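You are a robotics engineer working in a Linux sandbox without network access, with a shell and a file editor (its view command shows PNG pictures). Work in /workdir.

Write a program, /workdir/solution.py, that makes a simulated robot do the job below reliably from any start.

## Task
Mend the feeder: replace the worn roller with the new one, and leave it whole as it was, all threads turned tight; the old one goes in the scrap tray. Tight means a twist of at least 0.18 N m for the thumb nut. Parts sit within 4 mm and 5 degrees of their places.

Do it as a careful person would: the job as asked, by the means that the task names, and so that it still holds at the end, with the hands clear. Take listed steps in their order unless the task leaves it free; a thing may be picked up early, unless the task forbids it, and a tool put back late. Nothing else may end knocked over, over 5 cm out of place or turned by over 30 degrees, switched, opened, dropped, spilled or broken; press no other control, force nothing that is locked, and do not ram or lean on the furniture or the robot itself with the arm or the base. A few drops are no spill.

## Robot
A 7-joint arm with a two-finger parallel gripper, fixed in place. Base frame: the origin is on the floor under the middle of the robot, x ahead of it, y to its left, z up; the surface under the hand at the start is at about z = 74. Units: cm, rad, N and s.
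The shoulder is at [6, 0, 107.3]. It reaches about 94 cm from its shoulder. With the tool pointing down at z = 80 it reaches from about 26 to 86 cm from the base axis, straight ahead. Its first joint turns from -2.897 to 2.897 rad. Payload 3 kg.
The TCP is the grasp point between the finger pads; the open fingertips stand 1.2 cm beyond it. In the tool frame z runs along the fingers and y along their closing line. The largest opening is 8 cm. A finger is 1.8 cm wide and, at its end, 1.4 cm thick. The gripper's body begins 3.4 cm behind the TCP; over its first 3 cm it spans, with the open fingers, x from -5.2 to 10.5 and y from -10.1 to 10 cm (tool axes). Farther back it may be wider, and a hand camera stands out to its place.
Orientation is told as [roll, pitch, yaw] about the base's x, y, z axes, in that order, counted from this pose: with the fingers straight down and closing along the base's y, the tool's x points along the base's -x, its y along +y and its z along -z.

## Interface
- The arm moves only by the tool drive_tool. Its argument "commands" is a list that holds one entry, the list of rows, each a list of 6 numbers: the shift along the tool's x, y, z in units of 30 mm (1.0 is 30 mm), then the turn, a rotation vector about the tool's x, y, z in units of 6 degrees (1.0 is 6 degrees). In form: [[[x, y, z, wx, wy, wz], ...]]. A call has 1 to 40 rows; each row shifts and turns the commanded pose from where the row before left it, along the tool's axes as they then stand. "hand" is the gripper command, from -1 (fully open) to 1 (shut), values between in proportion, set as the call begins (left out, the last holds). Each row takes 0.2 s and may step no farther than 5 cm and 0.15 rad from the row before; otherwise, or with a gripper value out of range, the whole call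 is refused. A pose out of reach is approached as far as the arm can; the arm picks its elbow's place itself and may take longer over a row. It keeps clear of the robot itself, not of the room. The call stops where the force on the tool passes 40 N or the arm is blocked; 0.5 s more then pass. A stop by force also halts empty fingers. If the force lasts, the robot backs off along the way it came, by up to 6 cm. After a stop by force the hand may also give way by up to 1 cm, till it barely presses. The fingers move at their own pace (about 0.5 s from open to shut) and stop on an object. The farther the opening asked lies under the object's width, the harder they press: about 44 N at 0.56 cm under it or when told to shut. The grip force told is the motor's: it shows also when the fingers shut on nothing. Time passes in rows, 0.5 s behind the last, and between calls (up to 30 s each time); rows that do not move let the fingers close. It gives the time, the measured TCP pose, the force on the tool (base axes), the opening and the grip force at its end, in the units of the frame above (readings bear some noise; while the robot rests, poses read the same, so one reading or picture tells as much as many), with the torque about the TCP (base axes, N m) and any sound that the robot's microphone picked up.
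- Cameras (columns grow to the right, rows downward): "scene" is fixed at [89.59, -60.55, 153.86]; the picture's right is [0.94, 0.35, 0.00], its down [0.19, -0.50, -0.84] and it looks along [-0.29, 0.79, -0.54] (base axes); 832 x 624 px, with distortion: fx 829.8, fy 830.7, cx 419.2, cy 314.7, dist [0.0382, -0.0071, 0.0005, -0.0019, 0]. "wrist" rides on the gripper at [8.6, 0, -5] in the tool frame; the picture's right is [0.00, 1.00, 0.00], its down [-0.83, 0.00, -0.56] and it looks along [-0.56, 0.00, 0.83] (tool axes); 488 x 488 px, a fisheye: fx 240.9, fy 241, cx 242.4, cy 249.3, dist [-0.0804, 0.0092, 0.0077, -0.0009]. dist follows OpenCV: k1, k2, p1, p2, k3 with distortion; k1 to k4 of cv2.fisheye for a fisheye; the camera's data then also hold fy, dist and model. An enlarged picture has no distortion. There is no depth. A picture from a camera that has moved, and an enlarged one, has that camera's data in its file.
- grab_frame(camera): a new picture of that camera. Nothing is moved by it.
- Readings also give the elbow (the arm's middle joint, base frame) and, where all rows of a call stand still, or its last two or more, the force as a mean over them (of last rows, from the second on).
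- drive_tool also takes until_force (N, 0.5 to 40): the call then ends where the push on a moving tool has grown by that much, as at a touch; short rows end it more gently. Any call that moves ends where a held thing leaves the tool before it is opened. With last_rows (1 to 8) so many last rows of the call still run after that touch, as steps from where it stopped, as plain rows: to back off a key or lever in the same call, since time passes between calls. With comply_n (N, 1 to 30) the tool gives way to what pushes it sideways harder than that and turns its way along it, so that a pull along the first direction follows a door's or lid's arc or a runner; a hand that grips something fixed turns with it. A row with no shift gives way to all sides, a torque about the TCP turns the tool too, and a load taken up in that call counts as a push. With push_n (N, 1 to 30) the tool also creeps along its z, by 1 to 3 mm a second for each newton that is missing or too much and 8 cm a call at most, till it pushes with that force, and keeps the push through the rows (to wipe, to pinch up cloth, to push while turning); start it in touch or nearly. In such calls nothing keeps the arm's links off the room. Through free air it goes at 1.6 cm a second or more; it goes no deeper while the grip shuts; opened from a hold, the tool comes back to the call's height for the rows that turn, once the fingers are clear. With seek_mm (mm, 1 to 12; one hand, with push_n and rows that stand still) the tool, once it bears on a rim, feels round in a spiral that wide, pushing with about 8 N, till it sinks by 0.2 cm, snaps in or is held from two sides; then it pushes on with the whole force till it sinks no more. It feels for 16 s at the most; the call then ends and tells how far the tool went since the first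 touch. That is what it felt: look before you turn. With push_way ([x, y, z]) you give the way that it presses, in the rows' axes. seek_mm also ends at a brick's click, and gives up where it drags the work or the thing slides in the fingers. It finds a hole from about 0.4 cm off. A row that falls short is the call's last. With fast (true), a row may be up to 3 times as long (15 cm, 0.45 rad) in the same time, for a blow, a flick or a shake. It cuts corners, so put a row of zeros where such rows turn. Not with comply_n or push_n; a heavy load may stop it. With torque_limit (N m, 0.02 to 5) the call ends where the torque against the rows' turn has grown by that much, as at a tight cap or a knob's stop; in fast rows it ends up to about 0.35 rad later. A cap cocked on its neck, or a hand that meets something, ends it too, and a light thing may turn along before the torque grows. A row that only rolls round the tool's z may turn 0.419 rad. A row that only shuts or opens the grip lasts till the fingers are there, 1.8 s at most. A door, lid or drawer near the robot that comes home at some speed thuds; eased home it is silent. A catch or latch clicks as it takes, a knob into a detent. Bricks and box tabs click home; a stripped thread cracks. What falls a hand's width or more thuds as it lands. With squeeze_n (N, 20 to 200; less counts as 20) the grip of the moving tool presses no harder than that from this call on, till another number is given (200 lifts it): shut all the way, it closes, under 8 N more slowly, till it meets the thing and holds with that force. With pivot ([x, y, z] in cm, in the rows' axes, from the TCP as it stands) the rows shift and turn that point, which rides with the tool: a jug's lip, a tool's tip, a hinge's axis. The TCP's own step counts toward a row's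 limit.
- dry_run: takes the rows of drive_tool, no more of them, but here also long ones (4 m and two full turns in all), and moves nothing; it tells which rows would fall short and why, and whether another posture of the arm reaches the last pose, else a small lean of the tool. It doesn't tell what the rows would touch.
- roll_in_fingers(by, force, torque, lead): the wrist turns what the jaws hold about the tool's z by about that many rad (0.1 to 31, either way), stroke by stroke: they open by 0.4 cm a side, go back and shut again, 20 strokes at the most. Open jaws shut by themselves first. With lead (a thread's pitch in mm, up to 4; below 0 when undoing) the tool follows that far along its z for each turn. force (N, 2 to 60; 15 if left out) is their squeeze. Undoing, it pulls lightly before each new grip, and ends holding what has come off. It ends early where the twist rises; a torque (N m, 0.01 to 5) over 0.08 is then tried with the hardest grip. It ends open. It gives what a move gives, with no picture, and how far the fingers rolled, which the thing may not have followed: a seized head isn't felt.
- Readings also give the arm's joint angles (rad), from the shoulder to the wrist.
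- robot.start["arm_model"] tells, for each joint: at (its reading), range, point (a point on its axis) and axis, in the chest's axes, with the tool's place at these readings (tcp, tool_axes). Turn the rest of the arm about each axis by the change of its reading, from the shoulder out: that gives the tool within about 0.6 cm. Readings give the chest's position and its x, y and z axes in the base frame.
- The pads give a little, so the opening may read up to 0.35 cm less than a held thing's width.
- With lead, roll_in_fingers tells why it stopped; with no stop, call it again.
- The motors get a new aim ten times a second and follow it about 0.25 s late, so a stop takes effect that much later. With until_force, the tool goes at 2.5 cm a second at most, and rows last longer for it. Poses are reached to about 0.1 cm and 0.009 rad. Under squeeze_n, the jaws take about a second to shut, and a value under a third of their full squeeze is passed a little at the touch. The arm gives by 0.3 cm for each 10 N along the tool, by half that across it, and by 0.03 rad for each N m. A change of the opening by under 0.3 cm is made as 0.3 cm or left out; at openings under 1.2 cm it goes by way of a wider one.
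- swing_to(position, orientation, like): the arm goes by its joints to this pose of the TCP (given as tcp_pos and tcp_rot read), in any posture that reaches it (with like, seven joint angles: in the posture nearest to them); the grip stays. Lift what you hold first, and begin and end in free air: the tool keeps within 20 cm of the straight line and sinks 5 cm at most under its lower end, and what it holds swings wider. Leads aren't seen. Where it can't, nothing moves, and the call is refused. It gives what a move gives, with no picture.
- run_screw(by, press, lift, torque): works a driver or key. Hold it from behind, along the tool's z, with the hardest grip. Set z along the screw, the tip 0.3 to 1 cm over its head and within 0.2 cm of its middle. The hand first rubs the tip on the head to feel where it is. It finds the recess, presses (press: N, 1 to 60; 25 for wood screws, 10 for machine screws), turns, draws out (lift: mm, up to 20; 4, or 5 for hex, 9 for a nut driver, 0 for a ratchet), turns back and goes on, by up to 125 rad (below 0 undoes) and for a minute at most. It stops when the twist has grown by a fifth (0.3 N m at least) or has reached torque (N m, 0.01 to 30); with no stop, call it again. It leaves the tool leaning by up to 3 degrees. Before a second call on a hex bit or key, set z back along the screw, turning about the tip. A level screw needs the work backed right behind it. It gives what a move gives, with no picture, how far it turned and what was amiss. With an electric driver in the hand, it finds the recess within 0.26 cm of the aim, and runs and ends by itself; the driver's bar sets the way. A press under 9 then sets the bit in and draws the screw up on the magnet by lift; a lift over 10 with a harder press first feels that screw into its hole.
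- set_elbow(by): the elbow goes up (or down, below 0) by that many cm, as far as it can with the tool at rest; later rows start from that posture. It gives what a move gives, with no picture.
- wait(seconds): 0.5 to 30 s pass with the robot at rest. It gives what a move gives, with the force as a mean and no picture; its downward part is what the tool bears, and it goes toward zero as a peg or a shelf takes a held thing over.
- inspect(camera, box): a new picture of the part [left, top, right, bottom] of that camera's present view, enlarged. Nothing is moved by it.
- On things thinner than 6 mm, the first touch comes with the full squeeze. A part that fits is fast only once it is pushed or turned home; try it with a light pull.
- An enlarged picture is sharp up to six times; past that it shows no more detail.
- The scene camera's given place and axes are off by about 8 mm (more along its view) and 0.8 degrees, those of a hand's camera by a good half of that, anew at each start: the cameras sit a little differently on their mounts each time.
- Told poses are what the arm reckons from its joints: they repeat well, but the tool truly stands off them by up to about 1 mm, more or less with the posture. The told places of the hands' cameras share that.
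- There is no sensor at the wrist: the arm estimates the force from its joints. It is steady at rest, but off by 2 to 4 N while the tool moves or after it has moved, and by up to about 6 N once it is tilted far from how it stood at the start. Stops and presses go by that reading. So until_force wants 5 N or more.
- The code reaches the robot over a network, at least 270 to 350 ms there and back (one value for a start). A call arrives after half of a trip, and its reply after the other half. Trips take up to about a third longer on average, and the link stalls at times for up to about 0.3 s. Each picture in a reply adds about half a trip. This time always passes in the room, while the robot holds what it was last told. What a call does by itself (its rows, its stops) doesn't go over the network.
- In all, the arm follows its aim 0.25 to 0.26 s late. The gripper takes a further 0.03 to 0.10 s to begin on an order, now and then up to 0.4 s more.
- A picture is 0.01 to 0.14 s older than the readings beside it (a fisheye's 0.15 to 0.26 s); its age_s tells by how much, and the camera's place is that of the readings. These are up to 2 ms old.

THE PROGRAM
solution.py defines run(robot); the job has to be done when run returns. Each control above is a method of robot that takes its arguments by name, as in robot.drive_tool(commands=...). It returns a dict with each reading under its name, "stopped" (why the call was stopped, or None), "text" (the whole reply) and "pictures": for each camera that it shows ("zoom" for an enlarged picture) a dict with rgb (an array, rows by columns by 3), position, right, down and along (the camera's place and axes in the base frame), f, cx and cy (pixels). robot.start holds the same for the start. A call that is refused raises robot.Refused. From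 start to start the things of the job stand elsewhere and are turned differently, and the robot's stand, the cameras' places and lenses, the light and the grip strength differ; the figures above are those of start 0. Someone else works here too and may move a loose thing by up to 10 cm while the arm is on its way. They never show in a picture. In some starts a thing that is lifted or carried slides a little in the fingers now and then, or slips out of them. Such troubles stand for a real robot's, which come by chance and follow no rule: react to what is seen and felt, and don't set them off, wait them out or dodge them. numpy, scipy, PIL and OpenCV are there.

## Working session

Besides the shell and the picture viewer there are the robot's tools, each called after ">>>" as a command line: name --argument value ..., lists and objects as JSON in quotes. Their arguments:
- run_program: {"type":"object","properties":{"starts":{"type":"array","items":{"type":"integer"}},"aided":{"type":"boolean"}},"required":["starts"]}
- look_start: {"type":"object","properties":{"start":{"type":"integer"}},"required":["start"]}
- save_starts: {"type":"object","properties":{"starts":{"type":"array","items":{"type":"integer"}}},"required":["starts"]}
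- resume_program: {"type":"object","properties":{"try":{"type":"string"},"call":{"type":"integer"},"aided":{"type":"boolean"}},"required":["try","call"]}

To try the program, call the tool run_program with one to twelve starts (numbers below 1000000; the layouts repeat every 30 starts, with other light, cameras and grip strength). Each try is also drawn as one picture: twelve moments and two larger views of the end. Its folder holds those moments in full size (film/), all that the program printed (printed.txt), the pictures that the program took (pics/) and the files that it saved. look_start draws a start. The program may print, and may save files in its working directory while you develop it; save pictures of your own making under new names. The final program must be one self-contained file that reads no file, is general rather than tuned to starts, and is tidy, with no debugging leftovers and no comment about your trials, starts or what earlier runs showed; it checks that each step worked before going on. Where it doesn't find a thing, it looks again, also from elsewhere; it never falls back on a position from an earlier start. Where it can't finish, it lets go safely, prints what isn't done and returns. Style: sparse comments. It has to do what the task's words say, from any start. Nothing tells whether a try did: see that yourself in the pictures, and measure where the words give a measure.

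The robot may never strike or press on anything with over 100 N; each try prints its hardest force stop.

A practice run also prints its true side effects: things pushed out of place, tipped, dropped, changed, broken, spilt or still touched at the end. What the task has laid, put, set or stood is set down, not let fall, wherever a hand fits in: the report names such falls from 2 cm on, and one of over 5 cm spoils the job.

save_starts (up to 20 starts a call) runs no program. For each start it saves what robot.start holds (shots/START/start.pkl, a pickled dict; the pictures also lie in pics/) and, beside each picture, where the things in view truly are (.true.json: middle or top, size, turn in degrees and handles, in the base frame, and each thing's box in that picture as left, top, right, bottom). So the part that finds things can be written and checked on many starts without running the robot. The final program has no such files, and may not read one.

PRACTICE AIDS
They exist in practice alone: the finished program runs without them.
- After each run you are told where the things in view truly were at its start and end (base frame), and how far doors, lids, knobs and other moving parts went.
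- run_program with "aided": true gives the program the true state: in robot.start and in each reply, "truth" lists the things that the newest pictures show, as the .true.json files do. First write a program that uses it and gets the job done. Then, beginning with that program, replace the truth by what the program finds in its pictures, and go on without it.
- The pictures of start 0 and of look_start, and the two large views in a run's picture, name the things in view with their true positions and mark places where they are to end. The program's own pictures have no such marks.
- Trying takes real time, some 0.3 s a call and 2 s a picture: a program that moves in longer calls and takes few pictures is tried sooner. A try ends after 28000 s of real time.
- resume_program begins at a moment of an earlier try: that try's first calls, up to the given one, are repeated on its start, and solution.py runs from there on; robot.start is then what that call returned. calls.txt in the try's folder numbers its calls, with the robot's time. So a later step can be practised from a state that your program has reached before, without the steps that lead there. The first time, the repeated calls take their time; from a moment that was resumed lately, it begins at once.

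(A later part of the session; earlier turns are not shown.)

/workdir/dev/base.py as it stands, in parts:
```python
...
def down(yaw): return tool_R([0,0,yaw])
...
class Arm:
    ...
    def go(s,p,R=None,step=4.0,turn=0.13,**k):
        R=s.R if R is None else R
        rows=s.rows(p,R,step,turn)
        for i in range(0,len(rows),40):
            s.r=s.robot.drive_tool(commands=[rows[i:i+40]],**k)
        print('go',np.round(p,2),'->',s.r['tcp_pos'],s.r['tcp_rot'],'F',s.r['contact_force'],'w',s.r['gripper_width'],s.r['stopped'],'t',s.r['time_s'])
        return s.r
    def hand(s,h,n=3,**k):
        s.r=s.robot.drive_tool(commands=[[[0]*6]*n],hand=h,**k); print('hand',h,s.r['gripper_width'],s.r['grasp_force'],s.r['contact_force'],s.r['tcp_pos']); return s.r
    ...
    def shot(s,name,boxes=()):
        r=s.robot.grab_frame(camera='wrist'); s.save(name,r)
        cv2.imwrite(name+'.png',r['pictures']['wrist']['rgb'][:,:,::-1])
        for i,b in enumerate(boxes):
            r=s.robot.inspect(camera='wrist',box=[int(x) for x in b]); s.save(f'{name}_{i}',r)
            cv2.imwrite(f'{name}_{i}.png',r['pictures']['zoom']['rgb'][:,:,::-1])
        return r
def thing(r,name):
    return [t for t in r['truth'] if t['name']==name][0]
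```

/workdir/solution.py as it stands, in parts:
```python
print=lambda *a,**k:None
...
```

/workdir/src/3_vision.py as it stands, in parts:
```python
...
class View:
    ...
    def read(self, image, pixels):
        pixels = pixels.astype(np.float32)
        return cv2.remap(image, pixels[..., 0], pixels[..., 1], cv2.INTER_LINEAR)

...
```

View /workdir/start0/pics/000_scene.png

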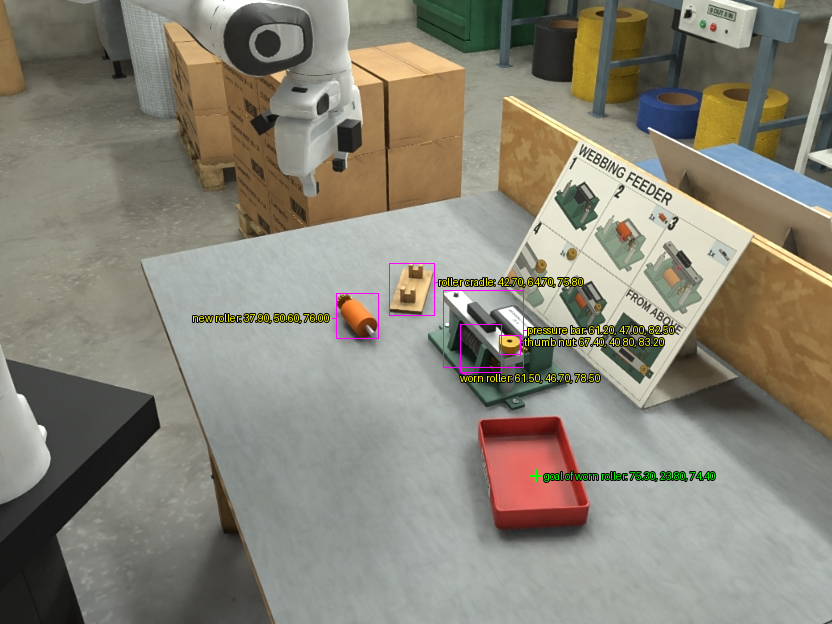

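```bash
cd /workdir && cat dev/t5.py dev/t6.py dev/t7.py; cat dev/e8.py; ls shots/0 shots/0/pics runs/007_start15 runs/011_start15; cat shots/0/pics/*scene*.true.json | head -120
```

```text
exec(open('/workdir/dev/lib.py').read())
import json
W=whole()
for s in range(40):
    d=pickle.load(open(f'shots/{s}/start.pkl','rb')); v=View(d['pictures']['scene'])
    tr={t['name']:t for t in json.load(open(f'shots/{s}/pics/000_scene.true.json'))['things']}
    F=true_feeder(tr['pressure bar']); t=time.time()
    c=candidates(v,'feeder',W,count=5)
    T,sh=fit([v],W,c[0][1],[1,1,1,.01,.01,.1])
    E=inv(F)@T; print(s,[round(x[0],2) for x in c],E[:3,3].round(1),np.degrees(heading(E)).round(1),round(sh,2),round(time.time()-t,1))
exec(open('/workdir/dev/lib.py').read())
np.set_printoptions(suppress=True,linewidth=200)
W=whole()
def tp(t,off=(0,0,0)): return pose(t['centre'],(0,0,rad(t['yaw'])))@pose(off)
def err(T,G,sym=False):
    E=inv(G)@T; a=heading(E); a=wrap(2*a)/2 if sym else a
    return '%s %5.1f'%(np.round(T[:3,3]-G[:3,3],2),np.degrees(a))
for d in sorted(glob.glob('runs/009_*')):
    m=np.eye(4); vs=[ldview(f'{d}/{n}.pkl',m) for n in ('o1','c1','c4','c3','c2','c5')]
    tr={k:x for v in vs for k,x in v.truth.items()}; F=true_feeder(tr['pressure bar']); t=time.time()
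    c=candidates(vs[0],'feeder',W,count=3)
    T,s=fit(vs[:1],W,c[0][1],[1,1,0.01,1e-4,1e-4,0.1],(8,5,3),calibrate=True)
    T,s=fit(vs[:2],W,T,[1,1,0.01,1e-4,1e-4,0.1],(10,6,3),calibrate=True)
    T,s=fit(vs,W,T,[1,1,0.003,1e-4,1e-4,0.1],(14,10,7,5,3,2,2),calibrate=True)
    print(d[-8:],err(T,F),round(s,2),m[:3,3].round(2),np.degrees(turn_of(m)).round(2),round(time.time()-t,1))
    things=[(W,T)]; v=vs[0]; line=''
    B=max((best_shift(v,MODELS['board'],'paper',T@pose((0,15,0),(0,0,rad(y))),grid(span(16,1),span(7,1),[0.])@T[:3,:3].T,things) for y in span(16,4)),key=lambda t:t[0])
    Tb,s=fit(vs[:2],MODELS['board'],B[1],[1,1,1e-3,1e-4,1e-4,.1],others=things)
    line+=' board %.2f %.2f %s'%(B[0],s,err(Tb,tp(tr['leaflet'],(0,-9.65,-13.3)))); things.append((MODELS['board'],Tb))
    for n,tn,off in (('tray','scrap tray',(0,0,-1.75)),('new roller','new roller',(-.5,0,0)),('cradle','roller cradle',(0,0,-1.8))):
        c=candidates(v,n,MODELS[n],things)
        Tn,s=fit([v],MODELS[n],c[0][1],[1,1,1e-3,1e-4,1e-4,.2],others=things)
        line+='|%s %s %.2f %s'%(n[:4],np.round([x[0] for x in c],2),s,err(Tn,tp(tr[tn],off),n!='new roller')); things.append((MODELS[n],Tn))
    print('   ',line)
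exec(open('/workdir/dev/lib.py').read())
ims=[]
for s in (2,1,28,25):
    v=ldview(f'runs/009_start{s}/o1.pkl'); ims.append(np.clip(v.rgb[:,:,::-1]*128,0,255).astype(np.uint8)[100:420])
for s in (2,1,28,25):
    v=ldview(f'runs/009_start{s}/o1.pkl'); y=(v.rgb[...,0]-v.rgb[...,2])/(v.rgb.max(2)+.01)
    ims.append((np.dstack([v.map('bench'),np.clip(y*6,0,1),v.map('paper')])*255).astype(np.uint8)[100:420])
mont(ims,'dev/m.png',4)
def run(robot):
    a=Arm(robot); out=[]
    def raw(d,w=(0,0,0),n=1,still=0):
        row=[float(x) for x in np.r_[a.R.T@np.array(d)/3/n,a.R.T@np.array(w)/np.radians(6)/n]]
        a.r=robot.drive_tool(commands=[[row]*n+[[0]*6]*still]); out.append(f"{d} {w} -> {a.r['tcp_pos']} {a.r['tcp_rot']} F {a.r['contact_force']}")
    a.go([76.5,0,92],down(np.pi/2)); 
    raw((0,0,0)); raw((0,0,0))
    for k in range(3): raw((0.03,0,0))
    for k in range(3): raw((0,0.03,0))
    for k in range(3): raw((0,0,0),(0,0,0.003))
    for k in range(2): raw((0,0,-1),n=2)
    for k in range(2): raw((0,0,1),n=2)
    for k in range(2): raw((5,0,0),n=2); raw((-5,0,0),n=2)
    for k in range(2): raw((0,5,0),n=2); raw((0,-5,0),n=2)
    S=np.array([6,0,107.3]); az=np.radians(20); e=np.array([np.cos(az),np.sin(az),0])
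    for al in (0,15,25,35,45,60):
        lo,hi=70,95
        R=Rot.from_rotvec(np.cross(e,[0,0,1])*np.radians(al)).as_matrix()@down(az+np.pi/2)
        for it in range(7):
            r=(lo+hi)/2; p=S+e*r; p[2]=76.5
            t=robot.dry_run(commands=[a.rows(p,R,100,3)])['text']
            if 'every row' in t: lo=r
            else: hi=r; tt=t
        s,c=np.sin(np.radians(al)),np.cos(np.radians(al))
        out.append(f"lean {al} reach {lo:.1f} wrist {np.hypot(lo-20.7*s-8.8*c,76.5+20.7*c-8.8*s-107.3):.2f} {tt}")
    import sys; sys.stdout.write('\n'.join(out))
runs/007_start15:
b0.pkl
b0.png
b0_0.pkl
b0_0.png
b0_1.pkl
b0_1.png
b1.pkl
b1.png
b1_0.pkl
b1_0.png
b1_1.pkl
b1_1.png
b2.pkl
b2.png
b2_0.pkl
b2_0.png
b2_1.pkl
b2_1.png
b3.pkl
b3.png
b3_0.pkl
b3_0.png
b3_1.pkl
b3_1.png
b4.pkl
b4.png
calls.txt
film
film.png
nutdown.pkl
nutdown.png
nutdown_0.pkl
nutdown_0.png
pics
printed.txt
r0.pkl
r0.png
r0_0.pkl
r0_0.png
r0_1.pkl
r0_1.png
r1.pkl
r1.png
r1_0.pkl
r1_0.png
r1_1.pkl
r1_1.png
r2.pkl
r2.png
r2_0.pkl
r2_0.png
r2_1.pkl
r2_1.png
r2_2.pkl
r2_2.png
r3.pkl
r3.png
r3_0.pkl
r3_0.png
r3_1.pkl
r3_1.png
r3_2.pkl
r3_2.png
s1.png
s2.png
solution.py

runs/011_start15:
calls.txt
film
film.png
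k1.pkl
k1.png
k10.pkl
k10.png
k2.pkl
k2.png
k3.pkl
k3.png
k3_0.pkl
k3_0.png
k4.pkl
k4.png
k4_0.pkl
k4_0.png
k5.pkl
k5.png
k5_0.pkl
k5_0.png
k6.pkl
k6.png
k6_0.pkl
k6_0.png
k7.pkl
k7.png
k7_0.pkl
k7_0.png
k8.pkl
k8.png
k8_0.pkl
k8_0.png
k9.pkl
k9.png
pics
printed.txt
solution.py

shots/0:
pics
start.pkl

shots/0/pics:
000_scene.json
000_scene.png
000_scene.true.json
000_wrist.json
000_wrist.png
000_wrist.true.json
{"time_s": 0.0, "things": [{"name": "new roller", "centre": [37.9, 50.6, 76.0], "size": [12.6, 4.0, 4.0], "yaw": 139.0, "tilt": 0, "foot_top_z": [74.0, 78.0], "box": [336, 293, 378, 338]}, {"name": "pressure bar", "centre": [61.2, 47.0, 82.5], "size": [20.8, 3.2, 3.2], "yaw": -45.0, "tilt": 0, "foot_top_z": [80.9, 84.1], "box": [443, 290, 523, 367]}, {"name": "thumb nut", "centre": [67.4, 40.8, 83.2], "size": [3.2, 3.2, 1.8], "yaw": -45.0, "tilt": 0, "foot_top_z": [82.3, 84.1], "box": [499, 335, 520, 354]}, {"name": "worn roller", "centre": [61.5, 46.7, 78.5], "size": [12.6, 4.0, 4.0], "yaw": -45.0, "tilt": 0, "foot_top_z": [76.5, 80.5], "box": [460, 324, 501, 372]}, {"name": "scrap tray", "top": [75.3, 23.8, 74.4], "size": [16.4, 10.4], "yaw": -66.0}, {"name": "roller cradle", "centre": [42.7, 64.7, 75.8], "size": [15.0, 6.0, 3.6], "yaw": -79.0, "tilt": 0, "foot_top_z": [74.0, 77.6], "box": [389, 263, 434, 315]}]}
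```

```bash
cd /workdir && ls runs/004_start15 runs/005_start15 runs/006_start15 | tr '\n' ' '; python3 dev/mont.py dev/m.png 3 1 runs/007_start15/b0.png runs/007_start15/b2.png runs/007_start15/b4.png runs/007_start15/nutdown.png runs/007_start15/r0.png runs/007_start15/r2.png; cat runs/007_start15/solution.py | tail -50; cat dev/mont.py
```

```text
runs/004_start15: calls.txt film film.png pics printed.txt solution.py v1.pkl v1.png v1_0.pkl v1_0.png v2.pkl v2.png v2_0.pkl v2_0.png v3.pkl v3.png v3_0.pkl v3_0.png v4.pkl v4.png v4_0.pkl v4_0.png  runs/005_start15: calls.txt film film.png n0.pkl n0.png n0_0.pkl n0_0.png n1.pkl n1.png n1_0.pkl n1_0.png n2.pkl n2.png n2_0.pkl n2_0.png pics printed.txt solution.py u0.pkl u0.png u0_0.pkl u0_0.png u1.pkl u1.png u1_0.pkl u1_0.png u2.pkl u2.png u2_0.pkl u2_0.png u3.pkl u3.png u3_0.pkl u3_0.png u4.pkl u4.png u4_0.pkl u4_0.png u5.pkl u5.png u5_0.pkl u5_0.png  runs/006_start15: calls.txt film film.png lift.pkl lift.png lift_0.pkl lift_0.png pics printed.txt solution.py u0.pkl u0.png u0_0.pkl u0_0.png         cv2.imwrite(name+'.png',r['pictures']['wrist']['rgb'][:,:,::-1])
        for i,b in enumerate(boxes):
            r=s.robot.inspect(camera='wrist',box=[int(x) for x in b]); s.save(f'{name}_{i}',r)
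            cv2.imwrite(f'{name}_{i}.png',r['pictures']['zoom']['rgb'][:,:,::-1])
        return r
def thing(r,name):
    return [t for t in r['truth'] if t['name']==name][0]
def run(robot):
    a=Arm(robot)
    r=robot.grab_frame(camera='scene')
    b=thing(r,'pressure bar'); c=np.array(b['centre']); yaw=np.radians(b['yaw'])
    u=np.array([np.cos(yaw),np.sin(yaw),0]); v=np.array([-u[1],u[0],0]); z=np.array([0,0,1.])
    O=c.copy(); O[2]=0
    P=lambda a_,b_,c_: O+a_*u+b_*v+c_*z
    R=down(yaw+np.pi*0.75)
    a.go(P(8.8,0,92),R)
    a.go(P(14,-14,92),R)
    a.go(P(14,-14,77),R)
    a.go(P(14,-14,74.9),R,step=0.5,until_force=6)
    a.hand(-0.25)
    r=a.shot('nutdown',[[160,250,330,420]]); print(thing(r,'thumb nut'))
    a.go(P(14,-14,92),R)
    R=down(yaw+np.pi)
    a.go(P(0,0,92),R)
    a.shot('b0',[[180,60,310,190],[180,270,310,400]])
    a.go(P(0,0,85),R,step=2)
    a.go(P(0,0,83.7),R,step=0.5,until_force=6)
    a.hand(1,squeeze_n=60,n=6)
    a.shot('b1',[[180,40,310,170],[160,250,330,420]])
    a.go(P(0,0,85),R,step=0.3,until_force=10)
    r=a.shot('b2',[[180,40,310,170],[160,250,330,420]]); print(thing(r,'pressure bar'))
    a.go(P(0,0,90),R,step=1,until_force=10)
    r=a.shot('b3',[[180,40,310,170],[160,250,330,420]]); print(thing(r,'pressure bar'))
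    r=robot.inspect(camera='scene',box=[280,240,480,440]); cv2.imwrite('s1.png',r['pictures']['zoom']['rgb'][:,:,::-1])
    a.go(P(0,-20,90),R)
    a.go(P(0,-20,79),R)
    a.go(P(0,-20,75),R,step=0.5,until_force=6)
    a.hand(-0.25)
    r=a.shot('b4'); print(thing(r,'pressure bar'))
    a.go(P(0,-20,92),R,hand=-1)
    r=robot.inspect(camera='scene',box=[280,280,480,480]); cv2.imwrite('s2.png',r['pictures']['zoom']['rgb'][:,:,::-1])
    a.go(P(0,0,92),R)
    a.shot('r0',[[160,60,330,230],[160,170,330,340]])
    a.go(P(-8.6,0,92),R)
    a.shot('r1',[[160,10,330,180],[160,100,330,270]])
    R=down(yaw+np.pi/2)
    a.go(P(0,8,92),R)
    a.shot('r2',[[160,30,330,200],[80,30,250,200],[240,30,410,200]])
    a.go(P(0,-6,86),R)
    a.shot('r3',[[160,150,330,320],[80,150,250,320],[240,150,410,320]])
import cv2,numpy as np,sys
def mont(files,out,cols,scale=1.0,labels=None):
    ims=[]
    for i,f in enumerate(files):
        im=cv2.imread(f) if isinstance(f,str) else f.copy()
        im=cv2.resize(im,None,fx=scale,fy=scale,interpolation=cv2.INTER_AREA if scale<1 else cv2.INTER_CUBIC)
        if labels: cv2.putText(im,str(labels[i]),(5,20),0,0.7,(0,255,255),2)
        ims.append(im)
    h=max(i.shape[0] for i in ims);w=max(i.shape[1] for i in ims)
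    rows=(len(ims)+cols-1)//cols
    o=np.zeros((rows*h,cols*w,3),np.uint8)
    for k,im in enumerate(ims):
        o[k//cols*h:k//cols*h+im.shape[0],k%cols*w:k%cols*w+im.shape[1]]=im
    cv2.imwrite(out,o)
if __name__=='__main__':
    mont(sys.argv[4:],sys.argv[1],int(sys.argv[2]),float(sys.argv[3]),labels=list(range(len(sys.argv)-4)))
```

View /workdir/dev/m.png

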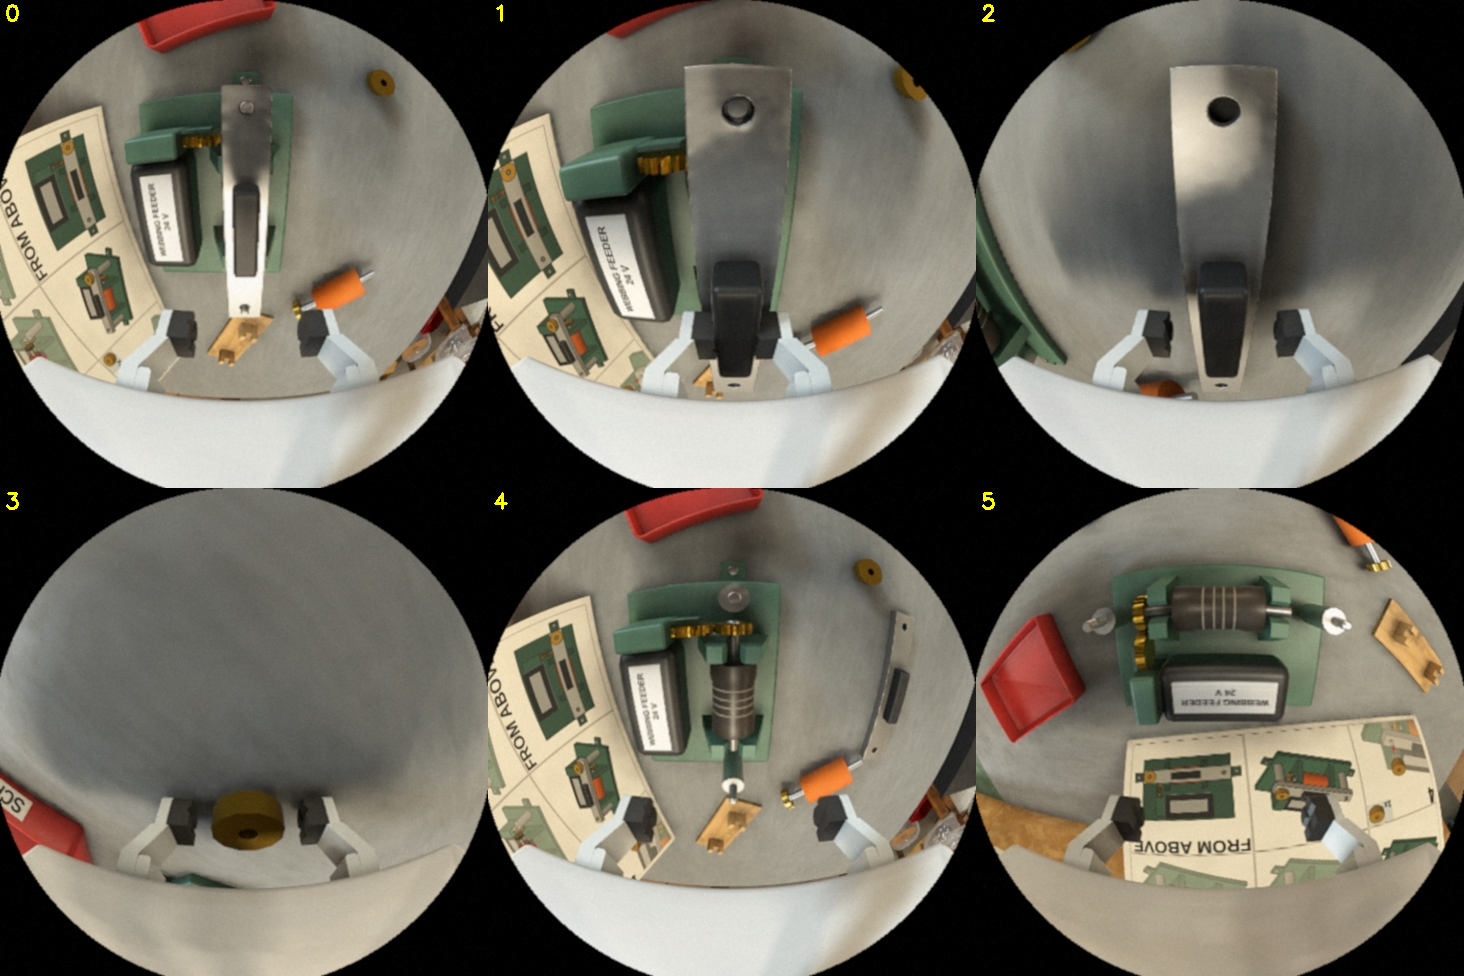

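```bash
cd /workdir && cat runs/012_start28/printed.txt | tail -40; tail -25 runs/007_start15/calls.txt | cut -c1-200; tail -30 runs/007_start15/printed.txt | cut -c1-250; python3 - <<'E'
import json
print(open('/workdir/shots/15/pics/000_scene.true.json').read())
E
```

```text
(0, 0, 0) (0, 0, 0) -> [76.45, -0.06, 91.92] [0.002, 0.002, 1.57] F [0.2, -0.7, -1.3]
(0, 0, 0) (0, 0, 0) -> [76.45, -0.06, 91.92] [0.002, 0.002, 1.57] F [0.2, -0.7, -1.2]
(0.03, 0, 0) (0, 0, 0) -> [76.45, -0.06, 91.92] [0.002, 0.002, 1.57] F [0.2, -0.7, -1.2]
(0.03, 0, 0) (0, 0, 0) -> [76.54, -0.06, 91.97] [0.002, 0.002, 1.57] F [1.0, -0.7, -0.1]
(0.03, 0, 0) (0, 0, 0) -> [76.54, -0.07, 91.97] [0.002, 0.002, 1.57] F [1.0, -0.6, -0.2]
(0, 0.03, 0) (0, 0, 0) -> [76.54, -0.07, 91.97] [0.002, 0.002, 1.57] F [0.9, -0.6, -0.2]
(0, 0.03, 0) (0, 0, 0) -> [76.57, 0.04, 91.97] [0.003, 0.002, 1.57] F [0.4, -1.2, 0.0]
(0, 0.03, 0) (0, 0, 0) -> [76.57, 0.03, 91.98] [0.002, 0.002, 1.57] F [0.4, -1.2, 0.0]
(0, 0, 0) (0, 0, 0.003) -> [76.57, 0.03, 91.98] [0.002, 0.002, 1.57] F [0.4, -1.2, 0.0]
(0, 0, 0) (0, 0, 0.003) -> [76.57, 0.03, 91.98] [0.002, 0.002, 1.57] F [0.4, -1.2, 0.0]
(0, 0, 0) (0, 0, 0.003) -> [76.57, 0.03, 91.97] [0.002, 0.002, 1.579] F [-0.3, -0.6, 0.1]
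(0, 0, -1) (0, 0, 0) -> [76.58, 0.04, 90.93] [0.004, 0.002, 1.579] F [0.6, -0.3, 1.7]
(0, 0, -1) (0, 0, 0) -> [76.54, 0.06, 89.97] [0.002, 0.002, 1.579] F [1.2, -0.8, 1.6]
(0, 0, 1) (0, 0, 0) -> [76.55, 0.08, 90.92] [0.004, 0.002, 1.579] F [1.5, -1.0, -1.1]
(0, 0, 1) (0, 0, 0) -> [76.58, 0.09, 91.99] [0.002, 0.002, 1.579] F [0.4, -0.5, -3.7]
(5, 0, 0) (0, 0, 0) -> [81.57, 0.06, 91.98] [0.004, 0.002, 1.579] F [-1.0, 0.3, -0.8]
(-5, 0, 0) (0, 0, 0) -> [76.53, 0.06, 91.93] [0.0, 0.002, 1.579] F [0.6, 0.1, -0.1]
(5, 0, 0) (0, 0, 0) -> [81.47, 0.04, 91.95] [0.005, 0.001, 1.58] F [0.4, -0.6, 0.6]
(-5, 0, 0) (0, 0, 0) -> [76.56, 0.06, 91.94] [0.0, 0.002, 1.581] F [2.3, -0.6, -0.3]
(0, 5, 0) (0, 0, 0) -> [76.56, 5.07, 91.91] [0.004, 0.004, 1.579] F [1.6, -2.0, 0.0]
(0, -5, 0) (0, 0, 0) -> [76.61, 0.08, 91.87] [0.004, 0.0, 1.581] F [0.2, -0.6, 0.3]
(0, 5, 0) (0, 0, 0) -> [76.65, 5.0, 91.91] [0.002, 0.003, 1.58] F [0.1, -1.4, 1.5]
(0, -5, 0) (0, 0, 0) -> [76.56, 0.11, 91.83] [0.002, 0.0, 1.581] F [0.1, 1.3, 2.1]
lean 0 reach 80.2 wrist 72.07 would fall short: row 1 (row 1: the arm is stretched; short by 0.6 cm and 0.0 rad; no clear posture reaches the last pose from here; it does with the tool turned by [0.175, -0.489, 0.0] rad about the base axes)
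lean 15 reach 84.6 wrist 71.99 would fall short: row 1 (row 1: the arm is stretched; short by 0.5 cm and 0.0 rad; no clear posture reaches the last pose from here)
lean 25 reach 87.0 wrist 72.01 would fall short: row 1 (row 1: the arm is stretched; short by 0.6 cm and 0.0 rad; no clear posture reaches the last pose from here)
lean 35 reach 88.6 wrist 72.00 would fall short: row 1 (row 1: the arm is stretched; short by 0.5 cm and 0.0 rad; no clear posture reaches the last pose from here)
lean 45 reach 89.3 wrist 72.04 would fall short: row 1 (row 1: the arm is stretched; short by 0.5 cm and 0.017 rad; no clear posture reaches the last pose from here)
lean 60 reach 88.8 wrist 72.11 would fall short: row 1 (row 1: joint 2 at its end (1 is at the shoulder); short by 0.5 cm and 0.017 rad; no clear posture reaches the last pose from here)66 294.3 s drive_tool
67 295.7 s drive_tool
68 297.9 s drive_tool
69 300.3 s drive_tool
70 300.7 s grab_frame
71 302.4 s drive_tool
72 302.8 s inspect
73 304.9 s drive_tool
74 305.2 s grab_frame
75 305.7 s inspect
76 306.3 s inspect
77 308.0 s drive_tool
78 308.3 s grab_frame
79 308.8 s inspect
80 309.4 s inspect
81 313.0 s drive_tool
82 313.4 s grab_frame
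83 313.9 s inspect
84 314.3 s inspect
85 314.9 s inspect
86 316.7 s drive_tool
87 316.9 s grab_frame
88 317.5 s inspect
89 318.0 s inspect
90 318.4 s inspect
go [ 71.5 -13.8  92. ] -> [71.46, -13.82, 91.95] [0.0, -0.004, 0.777] F [-0.1, -0.7, -2.0] w 3.06 None t 262.4
go [ 57.5 -19.   92. ] -> [57.49, -19.08, 92.02] [-0.005, 0.002, 0.788] F [-1.4, -1.5, -0.5] w 3.06 None t 264.1
go [ 57.5 -19.   77. ] -> [57.58, -18.9, 77.07] [0.0, -0.002, 0.789] F [-2.1, 1.1, -3.1] w 3.06 None t 265.7
go [ 57.5 -19.   74.9] -> [57.51, -18.99, 75.44] [0.002, -0.002, 0.789] F [-0.8, 0.3, 1.0] w 3.06 stopped in row 5: the force on the tool changed by as much as was asked; the commanded pose now lies on the row's line, as far along as the tool got t 2
hand -0.25 4.98 0.1 [-0.1, -0.2, -0.7] [57.51, -18.99, 75.44]
{'name': 'thumb nut', 'centre': [57.5, -19.0, 74.9], 'size': [3.2, 3.2, 1.8], 'yaw': -90.0, 'tilt': 0, 'foot_top_z': [74.0, 75.8]}
go [ 57.5 -19.   92. ] -> [57.47, -19.02, 91.99] [0.004, 0.0, 0.778] F [-0.1, -0.3, -1.7] w 4.98 None t 272.3
go [71.5 -5.  92. ] -> [71.47, -4.85, 91.95] [0.005, 0.003, 1.578] F [-1.2, -1.0, -0.4] w 4.98 None t 274.8
go [71.5 -5.  85. ] -> [71.58, -5.06, 85.05] [-0.003, -0.002, 1.566] F [-0.7, 0.0, -0.8] w 4.98 None t 278.1
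go [71.5 -5.  83.7] -> [71.49, -5.02, 83.61] [-0.002, -0.002, 1.566] F [-0.7, 0.6, -1.3] w 4.98 None t 279.5
hand 1 1.77 33.1 [0.9, 1.5, -2.0] [71.5, -5.03, 83.63]
go [71.5 -5.  85. ] -> [71.45, -4.96, 84.95] [0.0, -0.005, 1.572] F [-1.0, -0.9, -4.7] w 1.77 None t 285.0
{'name': 'pressure bar', 'centre': [71.5, -4.9, 83.8], 'size': [20.8, 3.2, 3.2], 'yaw': -90.0, 'tilt': 1, 'foot_top_z': [82.1, 85.5]}
go [71.5 -5.  90. ] -> [71.51, -5.0, 90.06] [0.002, 0.005, 1.565] F [-2.8, -0.8, -2.6] w 1.77 None t 289.3
{'name': 'pressure bar', 'centre': [71.5, -5.0, 88.9], 'size': [20.8, 3.2, 3.2], 'yaw': -90.0, 'tilt': 0, 'foot_top_z': [87.3, 90.5]}
go [51.5 -5.  90. ] -> [51.63, -5.01, 89.97] [0.0, -0.005, 1.573] F [-0.7, 0.5, -3.5] w 1.77 None t 294.3
go [51.5 -5.  79. ] -> [51.47, -5.04, 78.98] [-0.002, 0.004, 1.573] F [-0.1, 0.4, -3.2] w 1.77 None t 295.7
go [51.5 -5.  75. ] -> [51.57, -4.97, 76.74] [0.0, 0.002, 1.573] F [-1.1, 0.4, -3.9] w 1.8 stopped in row 7: the force on the tool changed by as much as was asked; the commanded pose now lies on the row's line, as far along as the tool got t 297.9
hand -0.25 4.98 0.0 [-0.5, 0.5, -2.6] [51.49, -5.01, 76.73]
{'name': 'pressure bar', 'centre': [51.6, -5.0, 75.6], 'size': [20.8, 3.2, 3.2], 'yaw': -90.0, 'tilt': 0, 'foot_top_z': [74.0, 77.2]}
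go [51.5 -5.  92. ] -> [51.43, -4.99, 91.94] [0.0, -0.005, 1.564] F [-1.3, -0.4, -1.9] w 7.98 None t 302.4
go [71.5 -5.  92. ] -> [71.48, -5.05, 91.98] [0.005, 0.005, 1.573] F [-3.1, -1.2, -0.4] w 7.98 None t 304.9
go [71.5  3.6 92. ] -> [71.5, 3.58, 92.12] [-0.007, 0.0, 1.571] F [-0.5, -2.6, -1.9] w 7.98 None t 308.0
go [79.5 -5.  92. ] -> [79.48, -4.96, 91.88] [0.005, 0.003, 0.002] F [-1.2, -1.4, -3.4] w 7.98 None t 313.0
go [65.5 -5.  86. ] -> [65.56, -5.01, 86.05] [0.0, -0.006, 0.0] F [1.9, -0.1, -1.1] w 7.98 None t 316.7
{"time_s": 0.0, "things": [{"name": "new roller", "centre": [58.9, 8.6, 76.0], "size": [12.6, 4.0, 4.0], "yaw": 33.0, "tilt": 0, "foot_top_z": [74.0, 78.0], "box": [385, 490, 499, 533]}, {"name": "pressure bar", "centre": [71.5, -5.0, 82.5], "size": [20.8, 3.2, 3.2], "yaw": -90.0, "tilt": 0, "foot_top_z": [80.9, 84.1], "box": [346, 314, 451, 426]}, {"name": "thumb nut", "centre": [71.5, -13.8, 83.2], "size": [3.2, 3.2, 1.8], "yaw": -90.0, "tilt": 0, "foot_top_z": [82.3, 84.1], "box": [422, 299, 447, 323]}, {"name": "worn roller", "centre": [71.5, -5.5, 78.5], "size": [12.6, 4.0, 4.0], "yaw": -90.0, "tilt": 0, "foot_top_z": [76.5, 80.5], "box": [381, 346, 437, 413]}, {"name": "scrap tray", "top": [77.3, -31.1, 74.4], "size": [16.4, 10.4], "yaw": -71.0}]}
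```

```bash
cd /workdir && cat > dev/e9.py <<'E'
def settle(a,p,R,n=4,tol=0.04):
    for k in range(n):
        if np.linalg.norm(a.p-p)<tol: break
        a.go(p,R)
def run(robot):
    a=Arm(robot); a.hand(-0.2,n=1)
    yaw=-np.pi/2; u=np.array([0,-1.,0]); v=np.array([1.,0,0]); z=np.array([0,0,1.]); O=np.array([71.5,-5,0])
    P=lambda a_,b_,c_: O+a_*u+b_*v+c_*z
    def tr(n):
        r=robot.grab_frame(camera='scene'); t=thing(r,n); print(t); return t
    def tilt(R,d): return R@Rot.from_rotvec([0,np.radians(d),0]).as_matrix()
    R=tilt(down(yaw+np.pi),8); print(R[:,0])
    a.go(P(0,0,92),R); a.shot('w0')
    a.go(P(0,0,83),R); settle(a,P(0,0,83),R)
    a.go(P(0,0,78.6),R,step=1,until_force=8)
    a.hand(1,squeeze_n=60,n=6); a.shot('w1')
    a.go(P(0,0,81),R,step=0.5,until_force=10); a.shot('w2')
    a.go(P(0,0,90),R,step=1,until_force=10); a.shot('w3'); tr('worn roller')
    R2=tilt(down(np.radians(-71+180)),8)
    a.go([76,-30.5,90],R2); a.go([76,-30.5,80],R2); a.go([76,-30.5,75.5],R2,step=0.5,until_force=6); a.shot('w4')
    a.hand(-0.4); a.go([76,-30.5,92],R2); a.shot('w5'); tr('worn roller')
    t=tr('new roller'); y=np.radians(t['yaw']); c=np.array(t['centre'])-0.5*np.array([np.cos(y),np.sin(y),0])
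    R3=tilt(down(y+np.pi),8)
    a.go([70,-10,95],down(np.radians(150))); a.go(c+16*z,R3,hand=-0.6); a.shot('g0'); a.go(c+5*z,R3); a.shot('g1'); a.go(c+0.1*z,R3,step=1,until_force=8)
    a.hand(1,squeeze_n=60,n=6); a.shot('g2'); a.go(c+16*z,R3); a.shot('g3'); tr('new roller')
    a.go(P(0,0,92),R); a.shot('i0'); a.go(P(0,0,83.5),R); settle(a,P(0,0,83.5),R); a.shot('i1'); tr('new roller')
    a.go(P(0,0,77.5),R,step=0.5,until_force=8); a.shot('i2'); tr('new roller')
    a.hand(-0.2); a.go(P(0,0,92),R,step=2); a.shot('i3'); tr('new roller')
    R=down(yaw+np.pi); t=tr('pressure bar'); c=np.array(t['centre'])+1.2*z
    a.go(c+15*z,R); a.go(c+4*z,R); a.shot('p0'); a.go(c,R,step=1,until_force=8); a.hand(1,squeeze_n=60,n=6); a.shot('p1')
    a.go(c+15*z,R); a.go(P(0,0,91),R); a.shot('p2'); a.go(P(0,0,86.8),R); settle(a,P(0,0,86.8),R); a.shot('p3'); tr('pressure bar')
    a.go(P(0,0,82.7),R,step=0.4,until_force=8); a.shot('p4'); tr('pressure bar')
    a.hand(-0.25); a.go(P(0,0,92),R); a.shot('p5'); tr('pressure bar')
    R=down(yaw+0.75*np.pi); t=tr('thumb nut'); c=np.array(t['centre'])+0.5*z
    a.go(c+17*z,R); a.shot('q0'); a.go(c+6*z,R); a.shot('q1'); a.go(c,R,step=1,until_force=8); a.hand(1,squeeze_n=40,n=6); a.shot('q2')
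    a.go(c+17*z,R); a.go(P(8.8,0,92),R); a.shot('q3'); a.go(P(8.8,0,85.6),R); settle(a,P(8.8,0,85.6),R); a.shot('q4'); tr('thumb nut')
    a.go(P(8.8,0,83.5),R,step=0.3,until_force=6); a.shot('q5'); tr('thumb nut')
E
cat dev/base.py dev/e9.py > solution.py
```

```text
(no output)
```

>>> resume_program --try "007_start15" --call 90 --aided true

```text
start 15: the program ran to its end; ended at 435 s after 88 calls; force stops 0; side effects: wf nut is still touched; picture: runs/013_start15/film.png
truly, at the start (base frame, cm): new roller middle [58.9, 8.6, 76.0], turned 33.0 degrees; pressure bar middle [71.5, -5.0, 82.5], turned -90.0 degrees; thumb nut middle [71.5, -13.8, 83.2], turned -90.0 degrees; worn roller middle [71.5, -5.5, 78.5], turned -90.0 degrees; scrap tray top [77.3, -31.1, 74.4], turned -71.0 degrees
truly, at the end (base frame, cm): new roller middle [71.4, -5.5, 78.5], turned -90.0 degrees; pressure bar middle [71.6, -5.0, 82.5], turned -90.0 degrees; thumb nut middle [71.5, -13.8, 83.9], turned -90.0 degrees; worn roller middle [76.1, -31.2, 76.4], turned -71.0 degrees; scrap tray top [77.3, -31.1, 74.4], turned -71.0 degrees; scrap tray middle [77.3, -31.1, 75.7], turned -71.0 degrees; leaflet middle [94.2, 5.5, 87.3], turned -84.0 degrees; roller cradle middle [72.7, 20.7, 75.8], turned -114.0 degrees
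 -> [71.52, -5.01, 86.81] [-0.005, 0.003, 1.571] F [-1.1, -0.5, -3.5] w 1.77 None t 403.0
{'name': 'pressure bar', 'centre': [71.5, -4.9, 85.7], 'size': [20.8, 3.2, 3.2], 'yaw': -90.0, 'tilt': 0, 'foot_top_z': [84.1, 87.3]}
go [71.5 -5.  82.7] -> [71.55, -5.05, 83.57] [0.002, -0.003, 1.569] F [-1.4, 0.4, -3.6] w 1.77 stopped in row 11: the force on the tool changed by as much as was asked; the commanded pose now lies on the row's line, as far along as the tool got t 407.2
{'name': 'pressure bar', 'centre': [71.6, -5.0, 82.5], 'size': [20.8, 3.2, 3.2], 'yaw': -90.0, 'tilt': 0, 'foot_top_z': [80.9, 84.1]}
hand -0.25 4.98 0.0 [-1.2, 1.0, -0.8] [71.49, -4.95, 83.59]
go [71.5 -5.  92. ] -> [71.48, -5.09, 91.99] [0.002, -0.003, 1.569] F [0.2, 0.5, -3.3] w 4.98 None t 411.3
{'name': 'pressure bar', 'centre': [71.6, -5.0, 82.5], 'size': [20.8, 3.2, 3.2], 'yaw': -90.0, 'tilt': 0, 'foot_top_z': [80.9, 84.1]}
{'name': 'thumb nut', 'centre': [57.5, -19.0, 74.9], 'size': [3.2, 3.2, 1.8], 'yaw': -90.0, 'tilt': 0, 'foot_top_z': [74.0, 75.8]}
go [ 57.5 -19.   92.4] -> [57.48, -18.9, 92.46] [-0.004, 0.0, 0.78] F [-0.8, 1.8, -2.9] w 4.98 None t 415.1
go [ 57.5 -19.   81.4] -> [57.48, -19.04, 81.39] [-0.003, 0.003, 0.784] F [0.1, 0.6, 0.4] w 4.98 None t 417.1
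go [ 57.5 -19.   75.4] -> [57.54, -18.98, 75.38] [0.005, 0.0, 0.786] F [0.7, -0.6, -1.5] w 4.98 None t 420.7
hand 1 3.06 33.0 [1.8, -1.5, -1.6] [57.54, -18.99, 75.38]
go [ 57.5 -19.   92.4] -> [57.43, -18.98, 92.35] [0.0, -0.002, 0.782] F [-0.3, 0.2, -2.8] w 3.06 None t 425.3
go [ 71.5 -13.8  92. ] -> [71.51, -13.73, 92.01] [-0.002, 0.003, 0.787] F [-0.3, -0.2, -2.5] w 3.06 None t 426.9
go [ 71.5 -13.8  85.6] -> [71.62, -13.84, 85.65] [-0.004, 0.002, 0.787] F [-0.6, 0.7, -1.8] w 3.06 None t 428.5
go [ 71.5 -13.8  85.6] -> [71.41, -13.8, 85.54] [0.007, 0.0, 0.788] F [0.0, -0.6, -3.9] w 3.06 None t 429.6
go [ 71.5 -13.8  85.6] -> [71.51, -13.83, 85.59] [-0.005, -0.007, 0.778] F [-0.6, -0.1, -2.9] w 3.06 None t 430.7
{'name': 'thumb nut', 'centre': [71.5, -13.8, 85.1], 'size': [3.2, 3.2, 1.8], 'yaw': -91.0, 'tilt': 1, 'foot_top_z': [84.2, 86.0]}
go [ 71.5 -13.8  83.5] -> [71.52, -13.8, 84.46] [-0.002, 0.002, 0.787] F [0.3, 1.0, 1.4] w 3.06 stopped in row 6: the force on the tool changed by as much as was asked; the commanded pose now lies on the row's line, as far along as the tool got t 433.6
{'name': 'thumb nut', 'centre': [71.5, -13.8, 83.9], 'size': [3.2, 3.2, 1.8], 'yaw': -90.0, 'tilt': 0, 'foot_top_z': [83.0, 84.8]}
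```

```bash
cd /workdir && cut -c1-190 runs/013_start15/printed.txt | head -60; cd runs/013_start15; python3 ../../dev/mont.py ../../dev/m.png 4 0.85 w1.png w3.png w4.png g1.png g3.png i1.png i2.png i3.png p3.png p4.png q4.png q5.png
```

```text
hand -0.2 4.77 0.0 [1.6, -0.2, -1.4] [65.62, -5.01, 86.03]
[-2.19883682e-16 -9.90268069e-01  1.39173101e-01]
go [71.5 -5.  92. ] -> [71.45, -5.0, 91.93] [0.002, 0.147, 1.576] F [-0.9, -0.9, -3.7] w 4.77 None t 323.2
go [71.5 -5.  83. ] -> [71.54, -4.96, 83.16] [-0.005, 0.134, 1.56] F [-2.5, -1.6, -0.6] w 4.77 None t 325.2
go [71.5 -5.  83. ] -> [71.45, -4.98, 82.95] [0.004, 0.138, 1.571] F [-1.3, -1.3, -0.4] w 4.77 None t 326.2
go [71.5 -5.  83. ] -> [71.45, -4.97, 82.95] [0.004, 0.138, 1.571] F [-1.5, -1.2, -0.4] w 4.77 None t 327.2
go [71.5 -5.  83. ] -> [71.61, -5.02, 83.06] [0.0, 0.146, 1.579] F [-1.0, -0.5, -1.2] w 4.77 None t 328.3
go [71.5 -5.  83. ] -> [71.49, -5.03, 82.96] [-0.006, 0.134, 1.569] F [0.6, -0.9, -1.8] w 4.77 None t 329.3
go [71.5 -5.  78.6] -> [71.48, -4.94, 78.79] [0.002, 0.138, 1.571] F [-0.7, -0.6, -0.5] w 4.77 stopped in row 5: the force on the tool changed by as much as was asked; the commanded pose now
hand 1 3.93 33.4 [-0.3, -0.6, -0.8] [71.48, -4.94, 78.79]
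go [71.5 -5.  81. ] -> [71.42, -5.04, 81.03] [-0.002, 0.145, 1.571] F [0.0, 0.1, -6.4] w 3.93 None t 336.8
go [71.5 -5.  90. ] -> [71.5, -4.99, 90.03] [0.002, 0.136, 1.571] F [-1.0, -0.1, -4.4] w 3.93 None t 341.9
{'name': 'worn roller', 'centre': [71.5, -5.5, 89.7], 'size': [12.6, 4.0, 4.0], 'yaw': -90.0, 'tilt': 0, 'foot_top_z': [87.7, 91.7]}
go [ 76.  -30.5  90. ] -> [75.99, -30.55, 90.07] [0.0, 0.138, 1.897] F [-2.3, -0.2, -2.5] w 3.93 None t 345.1
go [ 76.  -30.5  80. ] -> [76.01, -30.49, 80.01] [0.002, 0.147, 1.906] F [0.7, 0.0, -2.8] w 3.93 None t 346.7
go [ 76.  -30.5  75.5] -> [76.02, -30.5, 76.97] [0.002, 0.141, 1.906] F [-0.6, 0.5, -0.5] w 3.93 stopped in row 9: the force on the tool changed by as much as was asked; the commanded pose n
hand -0.4 5.61 0.1 [0.1, 1.1, -1.3] [76.02, -30.49, 76.98]
go [ 76.  -30.5  92. ] -> [75.95, -30.55, 91.93] [-0.003, 0.136, 1.897] F [-0.4, 0.0, -1.7] w 5.61 None t 353.0
{'name': 'worn roller', 'centre': [76.1, -31.2, 76.4], 'size': [12.6, 4.0, 4.0], 'yaw': -71.0, 'tilt': 7, 'foot_top_z': [74.1, 78.6]}
{'name': 'new roller', 'centre': [58.9, 8.6, 76.0], 'size': [12.6, 4.0, 4.0], 'yaw': 33.0, 'tilt': 0, 'foot_top_z': [74.0, 78.0]}
go [ 70 -10  95] -> [69.89, -9.96, 94.98] [0.004, 0.002, 2.623] F [0.3, -1.3, -1.0] w 5.61 None t 356.6
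go [58.48  8.33 92.  ] -> [58.66, 8.4, 92.11] [-0.002, 0.143, -2.571] F [-1.1, 0.0, -1.4] w 6.42 None t 359.4
go [58.48  8.33 81.  ] -> [58.56, 8.29, 80.98] [-0.004, 0.138, -2.564] F [0.2, 0.0, 0.4] w 6.42 None t 361.3
go [58.48  8.33 76.1 ] -> [58.42, 8.36, 76.1] [0.005, 0.138, -2.564] F [0.7, 0.8, -1.3] w 6.42 None t 364.6
hand 1 3.93 33.2 [0.2, 1.1, -0.7] [58.43, 8.29, 76.08]
go [58.48  8.33 92.  ] -> [58.42, 8.36, 91.92] [-0.002, 0.141, -2.565] F [-1.3, -0.5, -2.7] w 3.93 None t 369.5
{'name': 'new roller', 'centre': [58.9, 8.7, 91.9], 'size': [12.6, 4.0, 4.0], 'yaw': 33.0, 'tilt': 1, 'foot_top_z': [89.8, 94.0]}
go [71.5 -5.  92. ] -> [71.54, -5.1, 92.05] [0.002, 0.139, 1.571] F [-2.3, 0.9, -2.5] w 3.93 None t 374.8
go [71.5 -5.  83.5] -> [71.52, -5.02, 83.54] [0.002, 0.14, 1.563] F [0.1, 0.3, -3.5] w 3.93 None t 376.7
go [71.5 -5.  83.5] -> [71.48, -5.02, 83.51] [-0.005, 0.135, 1.571] F [-1.1, -0.2, -3.2] w 3.93 None t 377.8
{'name': 'new roller', 'centre': [71.5, -5.4, 83.4], 'size': [12.6, 4.0, 4.0], 'yaw': -90.0, 'tilt': 1, 'foot_top_z': [81.3, 85.5]}
go [71.5 -5.  77.5] -> [71.49, -5.03, 78.58] [-0.002, 0.142, 1.573] F [-2.6, 0.1, 1.0] w 3.93 stopped in row 13: the force on the tool changed by as much as was asked; the commanded pose now
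{'name': 'new roller', 'centre': [71.5, -5.5, 78.5], 'size': [12.6, 4.0, 4.0], 'yaw': -90.0, 'tilt': 1, 'foot_top_z': [76.5, 80.5]}
hand -0.2 4.77 0.1 [-4.9, -0.7, 0.4] [71.42, -5.04, 78.65]
go [71.5 -5.  92. ] -> [71.6, -4.91, 91.91] [0.004, 0.145, 1.574] F [-0.8, -0.3, -1.5] w 4.83 None t 386.8
{'name': 'new roller', 'centre': [71.4, -5.5, 78.5], 'size': [12.6, 4.0, 4.0], 'yaw': -90.0, 'tilt': 9, 'foot_top_z': [76.2, 80.8]}
{'name': 'pressure bar', 'centre': [51.6, -5.0, 75.6], 'size': [20.8, 3.2, 3.2], 'yaw': -90.0, 'tilt': 0, 'foot_top_z': [74.0, 77.2]}
go [51.6 -5.  91.8] -> [51.57, -4.98, 91.75] [-0.004, -0.004, 1.569] F [-1.2, -0.7, -1.2] w 4.83 None t 390.4
go [51.6 -5.  80.8] -> [51.62, -5.03, 80.93] [0.002, -0.002, 1.569] F [-0.9, 0.1, 0.1] w 4.83 None t 391.8
go [51.6 -5.  76.8] -> [51.59, -5.02, 76.75] [0.0, -0.003, 1.569] F [-0.2, -1.5, 0.2] w 4.83 None t 394.9
hand 1 1.8 33.7 [-1.2, -0.7, 0.3] [51.61, -4.97, 76.69]
go [51.6 -5.  91.8] -> [51.67, -4.98, 91.78] [0.0, 0.002, 1.578] F [0.7, -1.2, -4.8] w 1.77 None t 399.5
go [71.5 -5.  91. ] -> [71.5, -5.11, 90.96] [0.005, 0.0, 1.571] F [-1.1, -1.2, -3.7] w 1.77 None t 401.4
go [71.5 -5.  86.8] -> [71.52, -5.01, 86.81] [-0.005, 0.003, 1.571] F [-1.1, -0.5, -3.5] w 1.77 None t 403.0
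{'name': 'pressure bar', 'centre': [71.5, -4.9, 85.7], 'size': [20.8, 3.2, 3.2], 'yaw': -90.0, 'tilt': 0, 'foot_top_z': [84.1, 87.3]}
go [71.5 -5.  82.7] -> [71.55, -5.05, 83.57] [0.002, -0.003, 1.569] F [-1.4, 0.4, -3.6] w 1.77 stopped in row 11: the force on the tool changed by as much as was asked; the commanded pose no
{'name': 'pressure bar', 'centre': [71.6, -5.0, 82.5], 'size': [20.8, 3.2, 3.2], 'yaw': -90.0, 'tilt': 0, 'foot_top_z': [80.9, 84.1]}
hand -0.25 4.98 0.0 [-1.2, 1.0, -0.8] [71.49, -4.95, 83.59]
go [71.5 -5.  92. ] -> [71.48, -5.09, 91.99] [0.002, -0.003, 1.569] F [0.2, 0.5, -3.3] w 4.98 None t 411.3
{'name': 'pressure bar', 'centre': [71.6, -5.0, 82.5], 'size': [20.8, 3.2, 3.2], 'yaw': -90.0, 'tilt': 0, 'foot_top_z': [80.9, 84.1]}
{'name': 'thumb nut', 'centre': [57.5, -19.0, 74.9], 'size': [3.2, 3.2, 1.8], 'yaw': -90.0, 'tilt': 0, 'foot_top_z': [74.0, 75.8]}
go [ 57.5 -19.   92.4] -> [57.48, -18.9, 92.46] [-0.004, 0.0, 0.78] F [-0.8, 1.8, -2.9] w 4.98 None t 415.1
go [ 57.5 -19.   81.4] -> [57.48, -19.04, 81.39] [-0.003, 0.003, 0.784] F [0.1, 0.6, 0.4] w 4.98 None t 417.1
go [ 57.5 -19.   75.4] -> [57.54, -18.98, 75.38] [0.005, 0.0, 0.786] F [0.7, -0.6, -1.5] w 4.98 None t 420.7
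hand 1 3.06 33.0 [1.8, -1.5, -1.6] [57.54, -18.99, 75.38]
go [ 57.5 -19.   92.4] -> [57.43, -18.98, 92.35] [0.0, -0.002, 0.782] F [-0.3, 0.2, -2.8] w 3.06 None t 425.3
go [ 71.5 -13.8  92. ] -> [71.51, -13.73, 92.01] [-0.002, 0.003, 0.787] F [-0.3, -0.2, -2.5] w 3.06 None t 426.9
go [ 71.5 -13.8  85.6] -> [71.62, -13.84, 85.65] [-0.004, 0.002, 0.787] F [-0.6, 0.7, -1.8] w 3.06 None t 428.5
go [ 71.5 -13.8  85.6] -> [71.41, -13.8, 85.54] [0.007, 0.0, 0.788] F [0.0, -0.6, -3.9] w 3.06 None t 429.6
go [ 71.5 -13.8  85.6] -> [71.51, -13.83, 85.59] [-0.005, -0.007, 0.778] F [-0.6, -0.1, -2.9] w 3.06 None t 430.7
```

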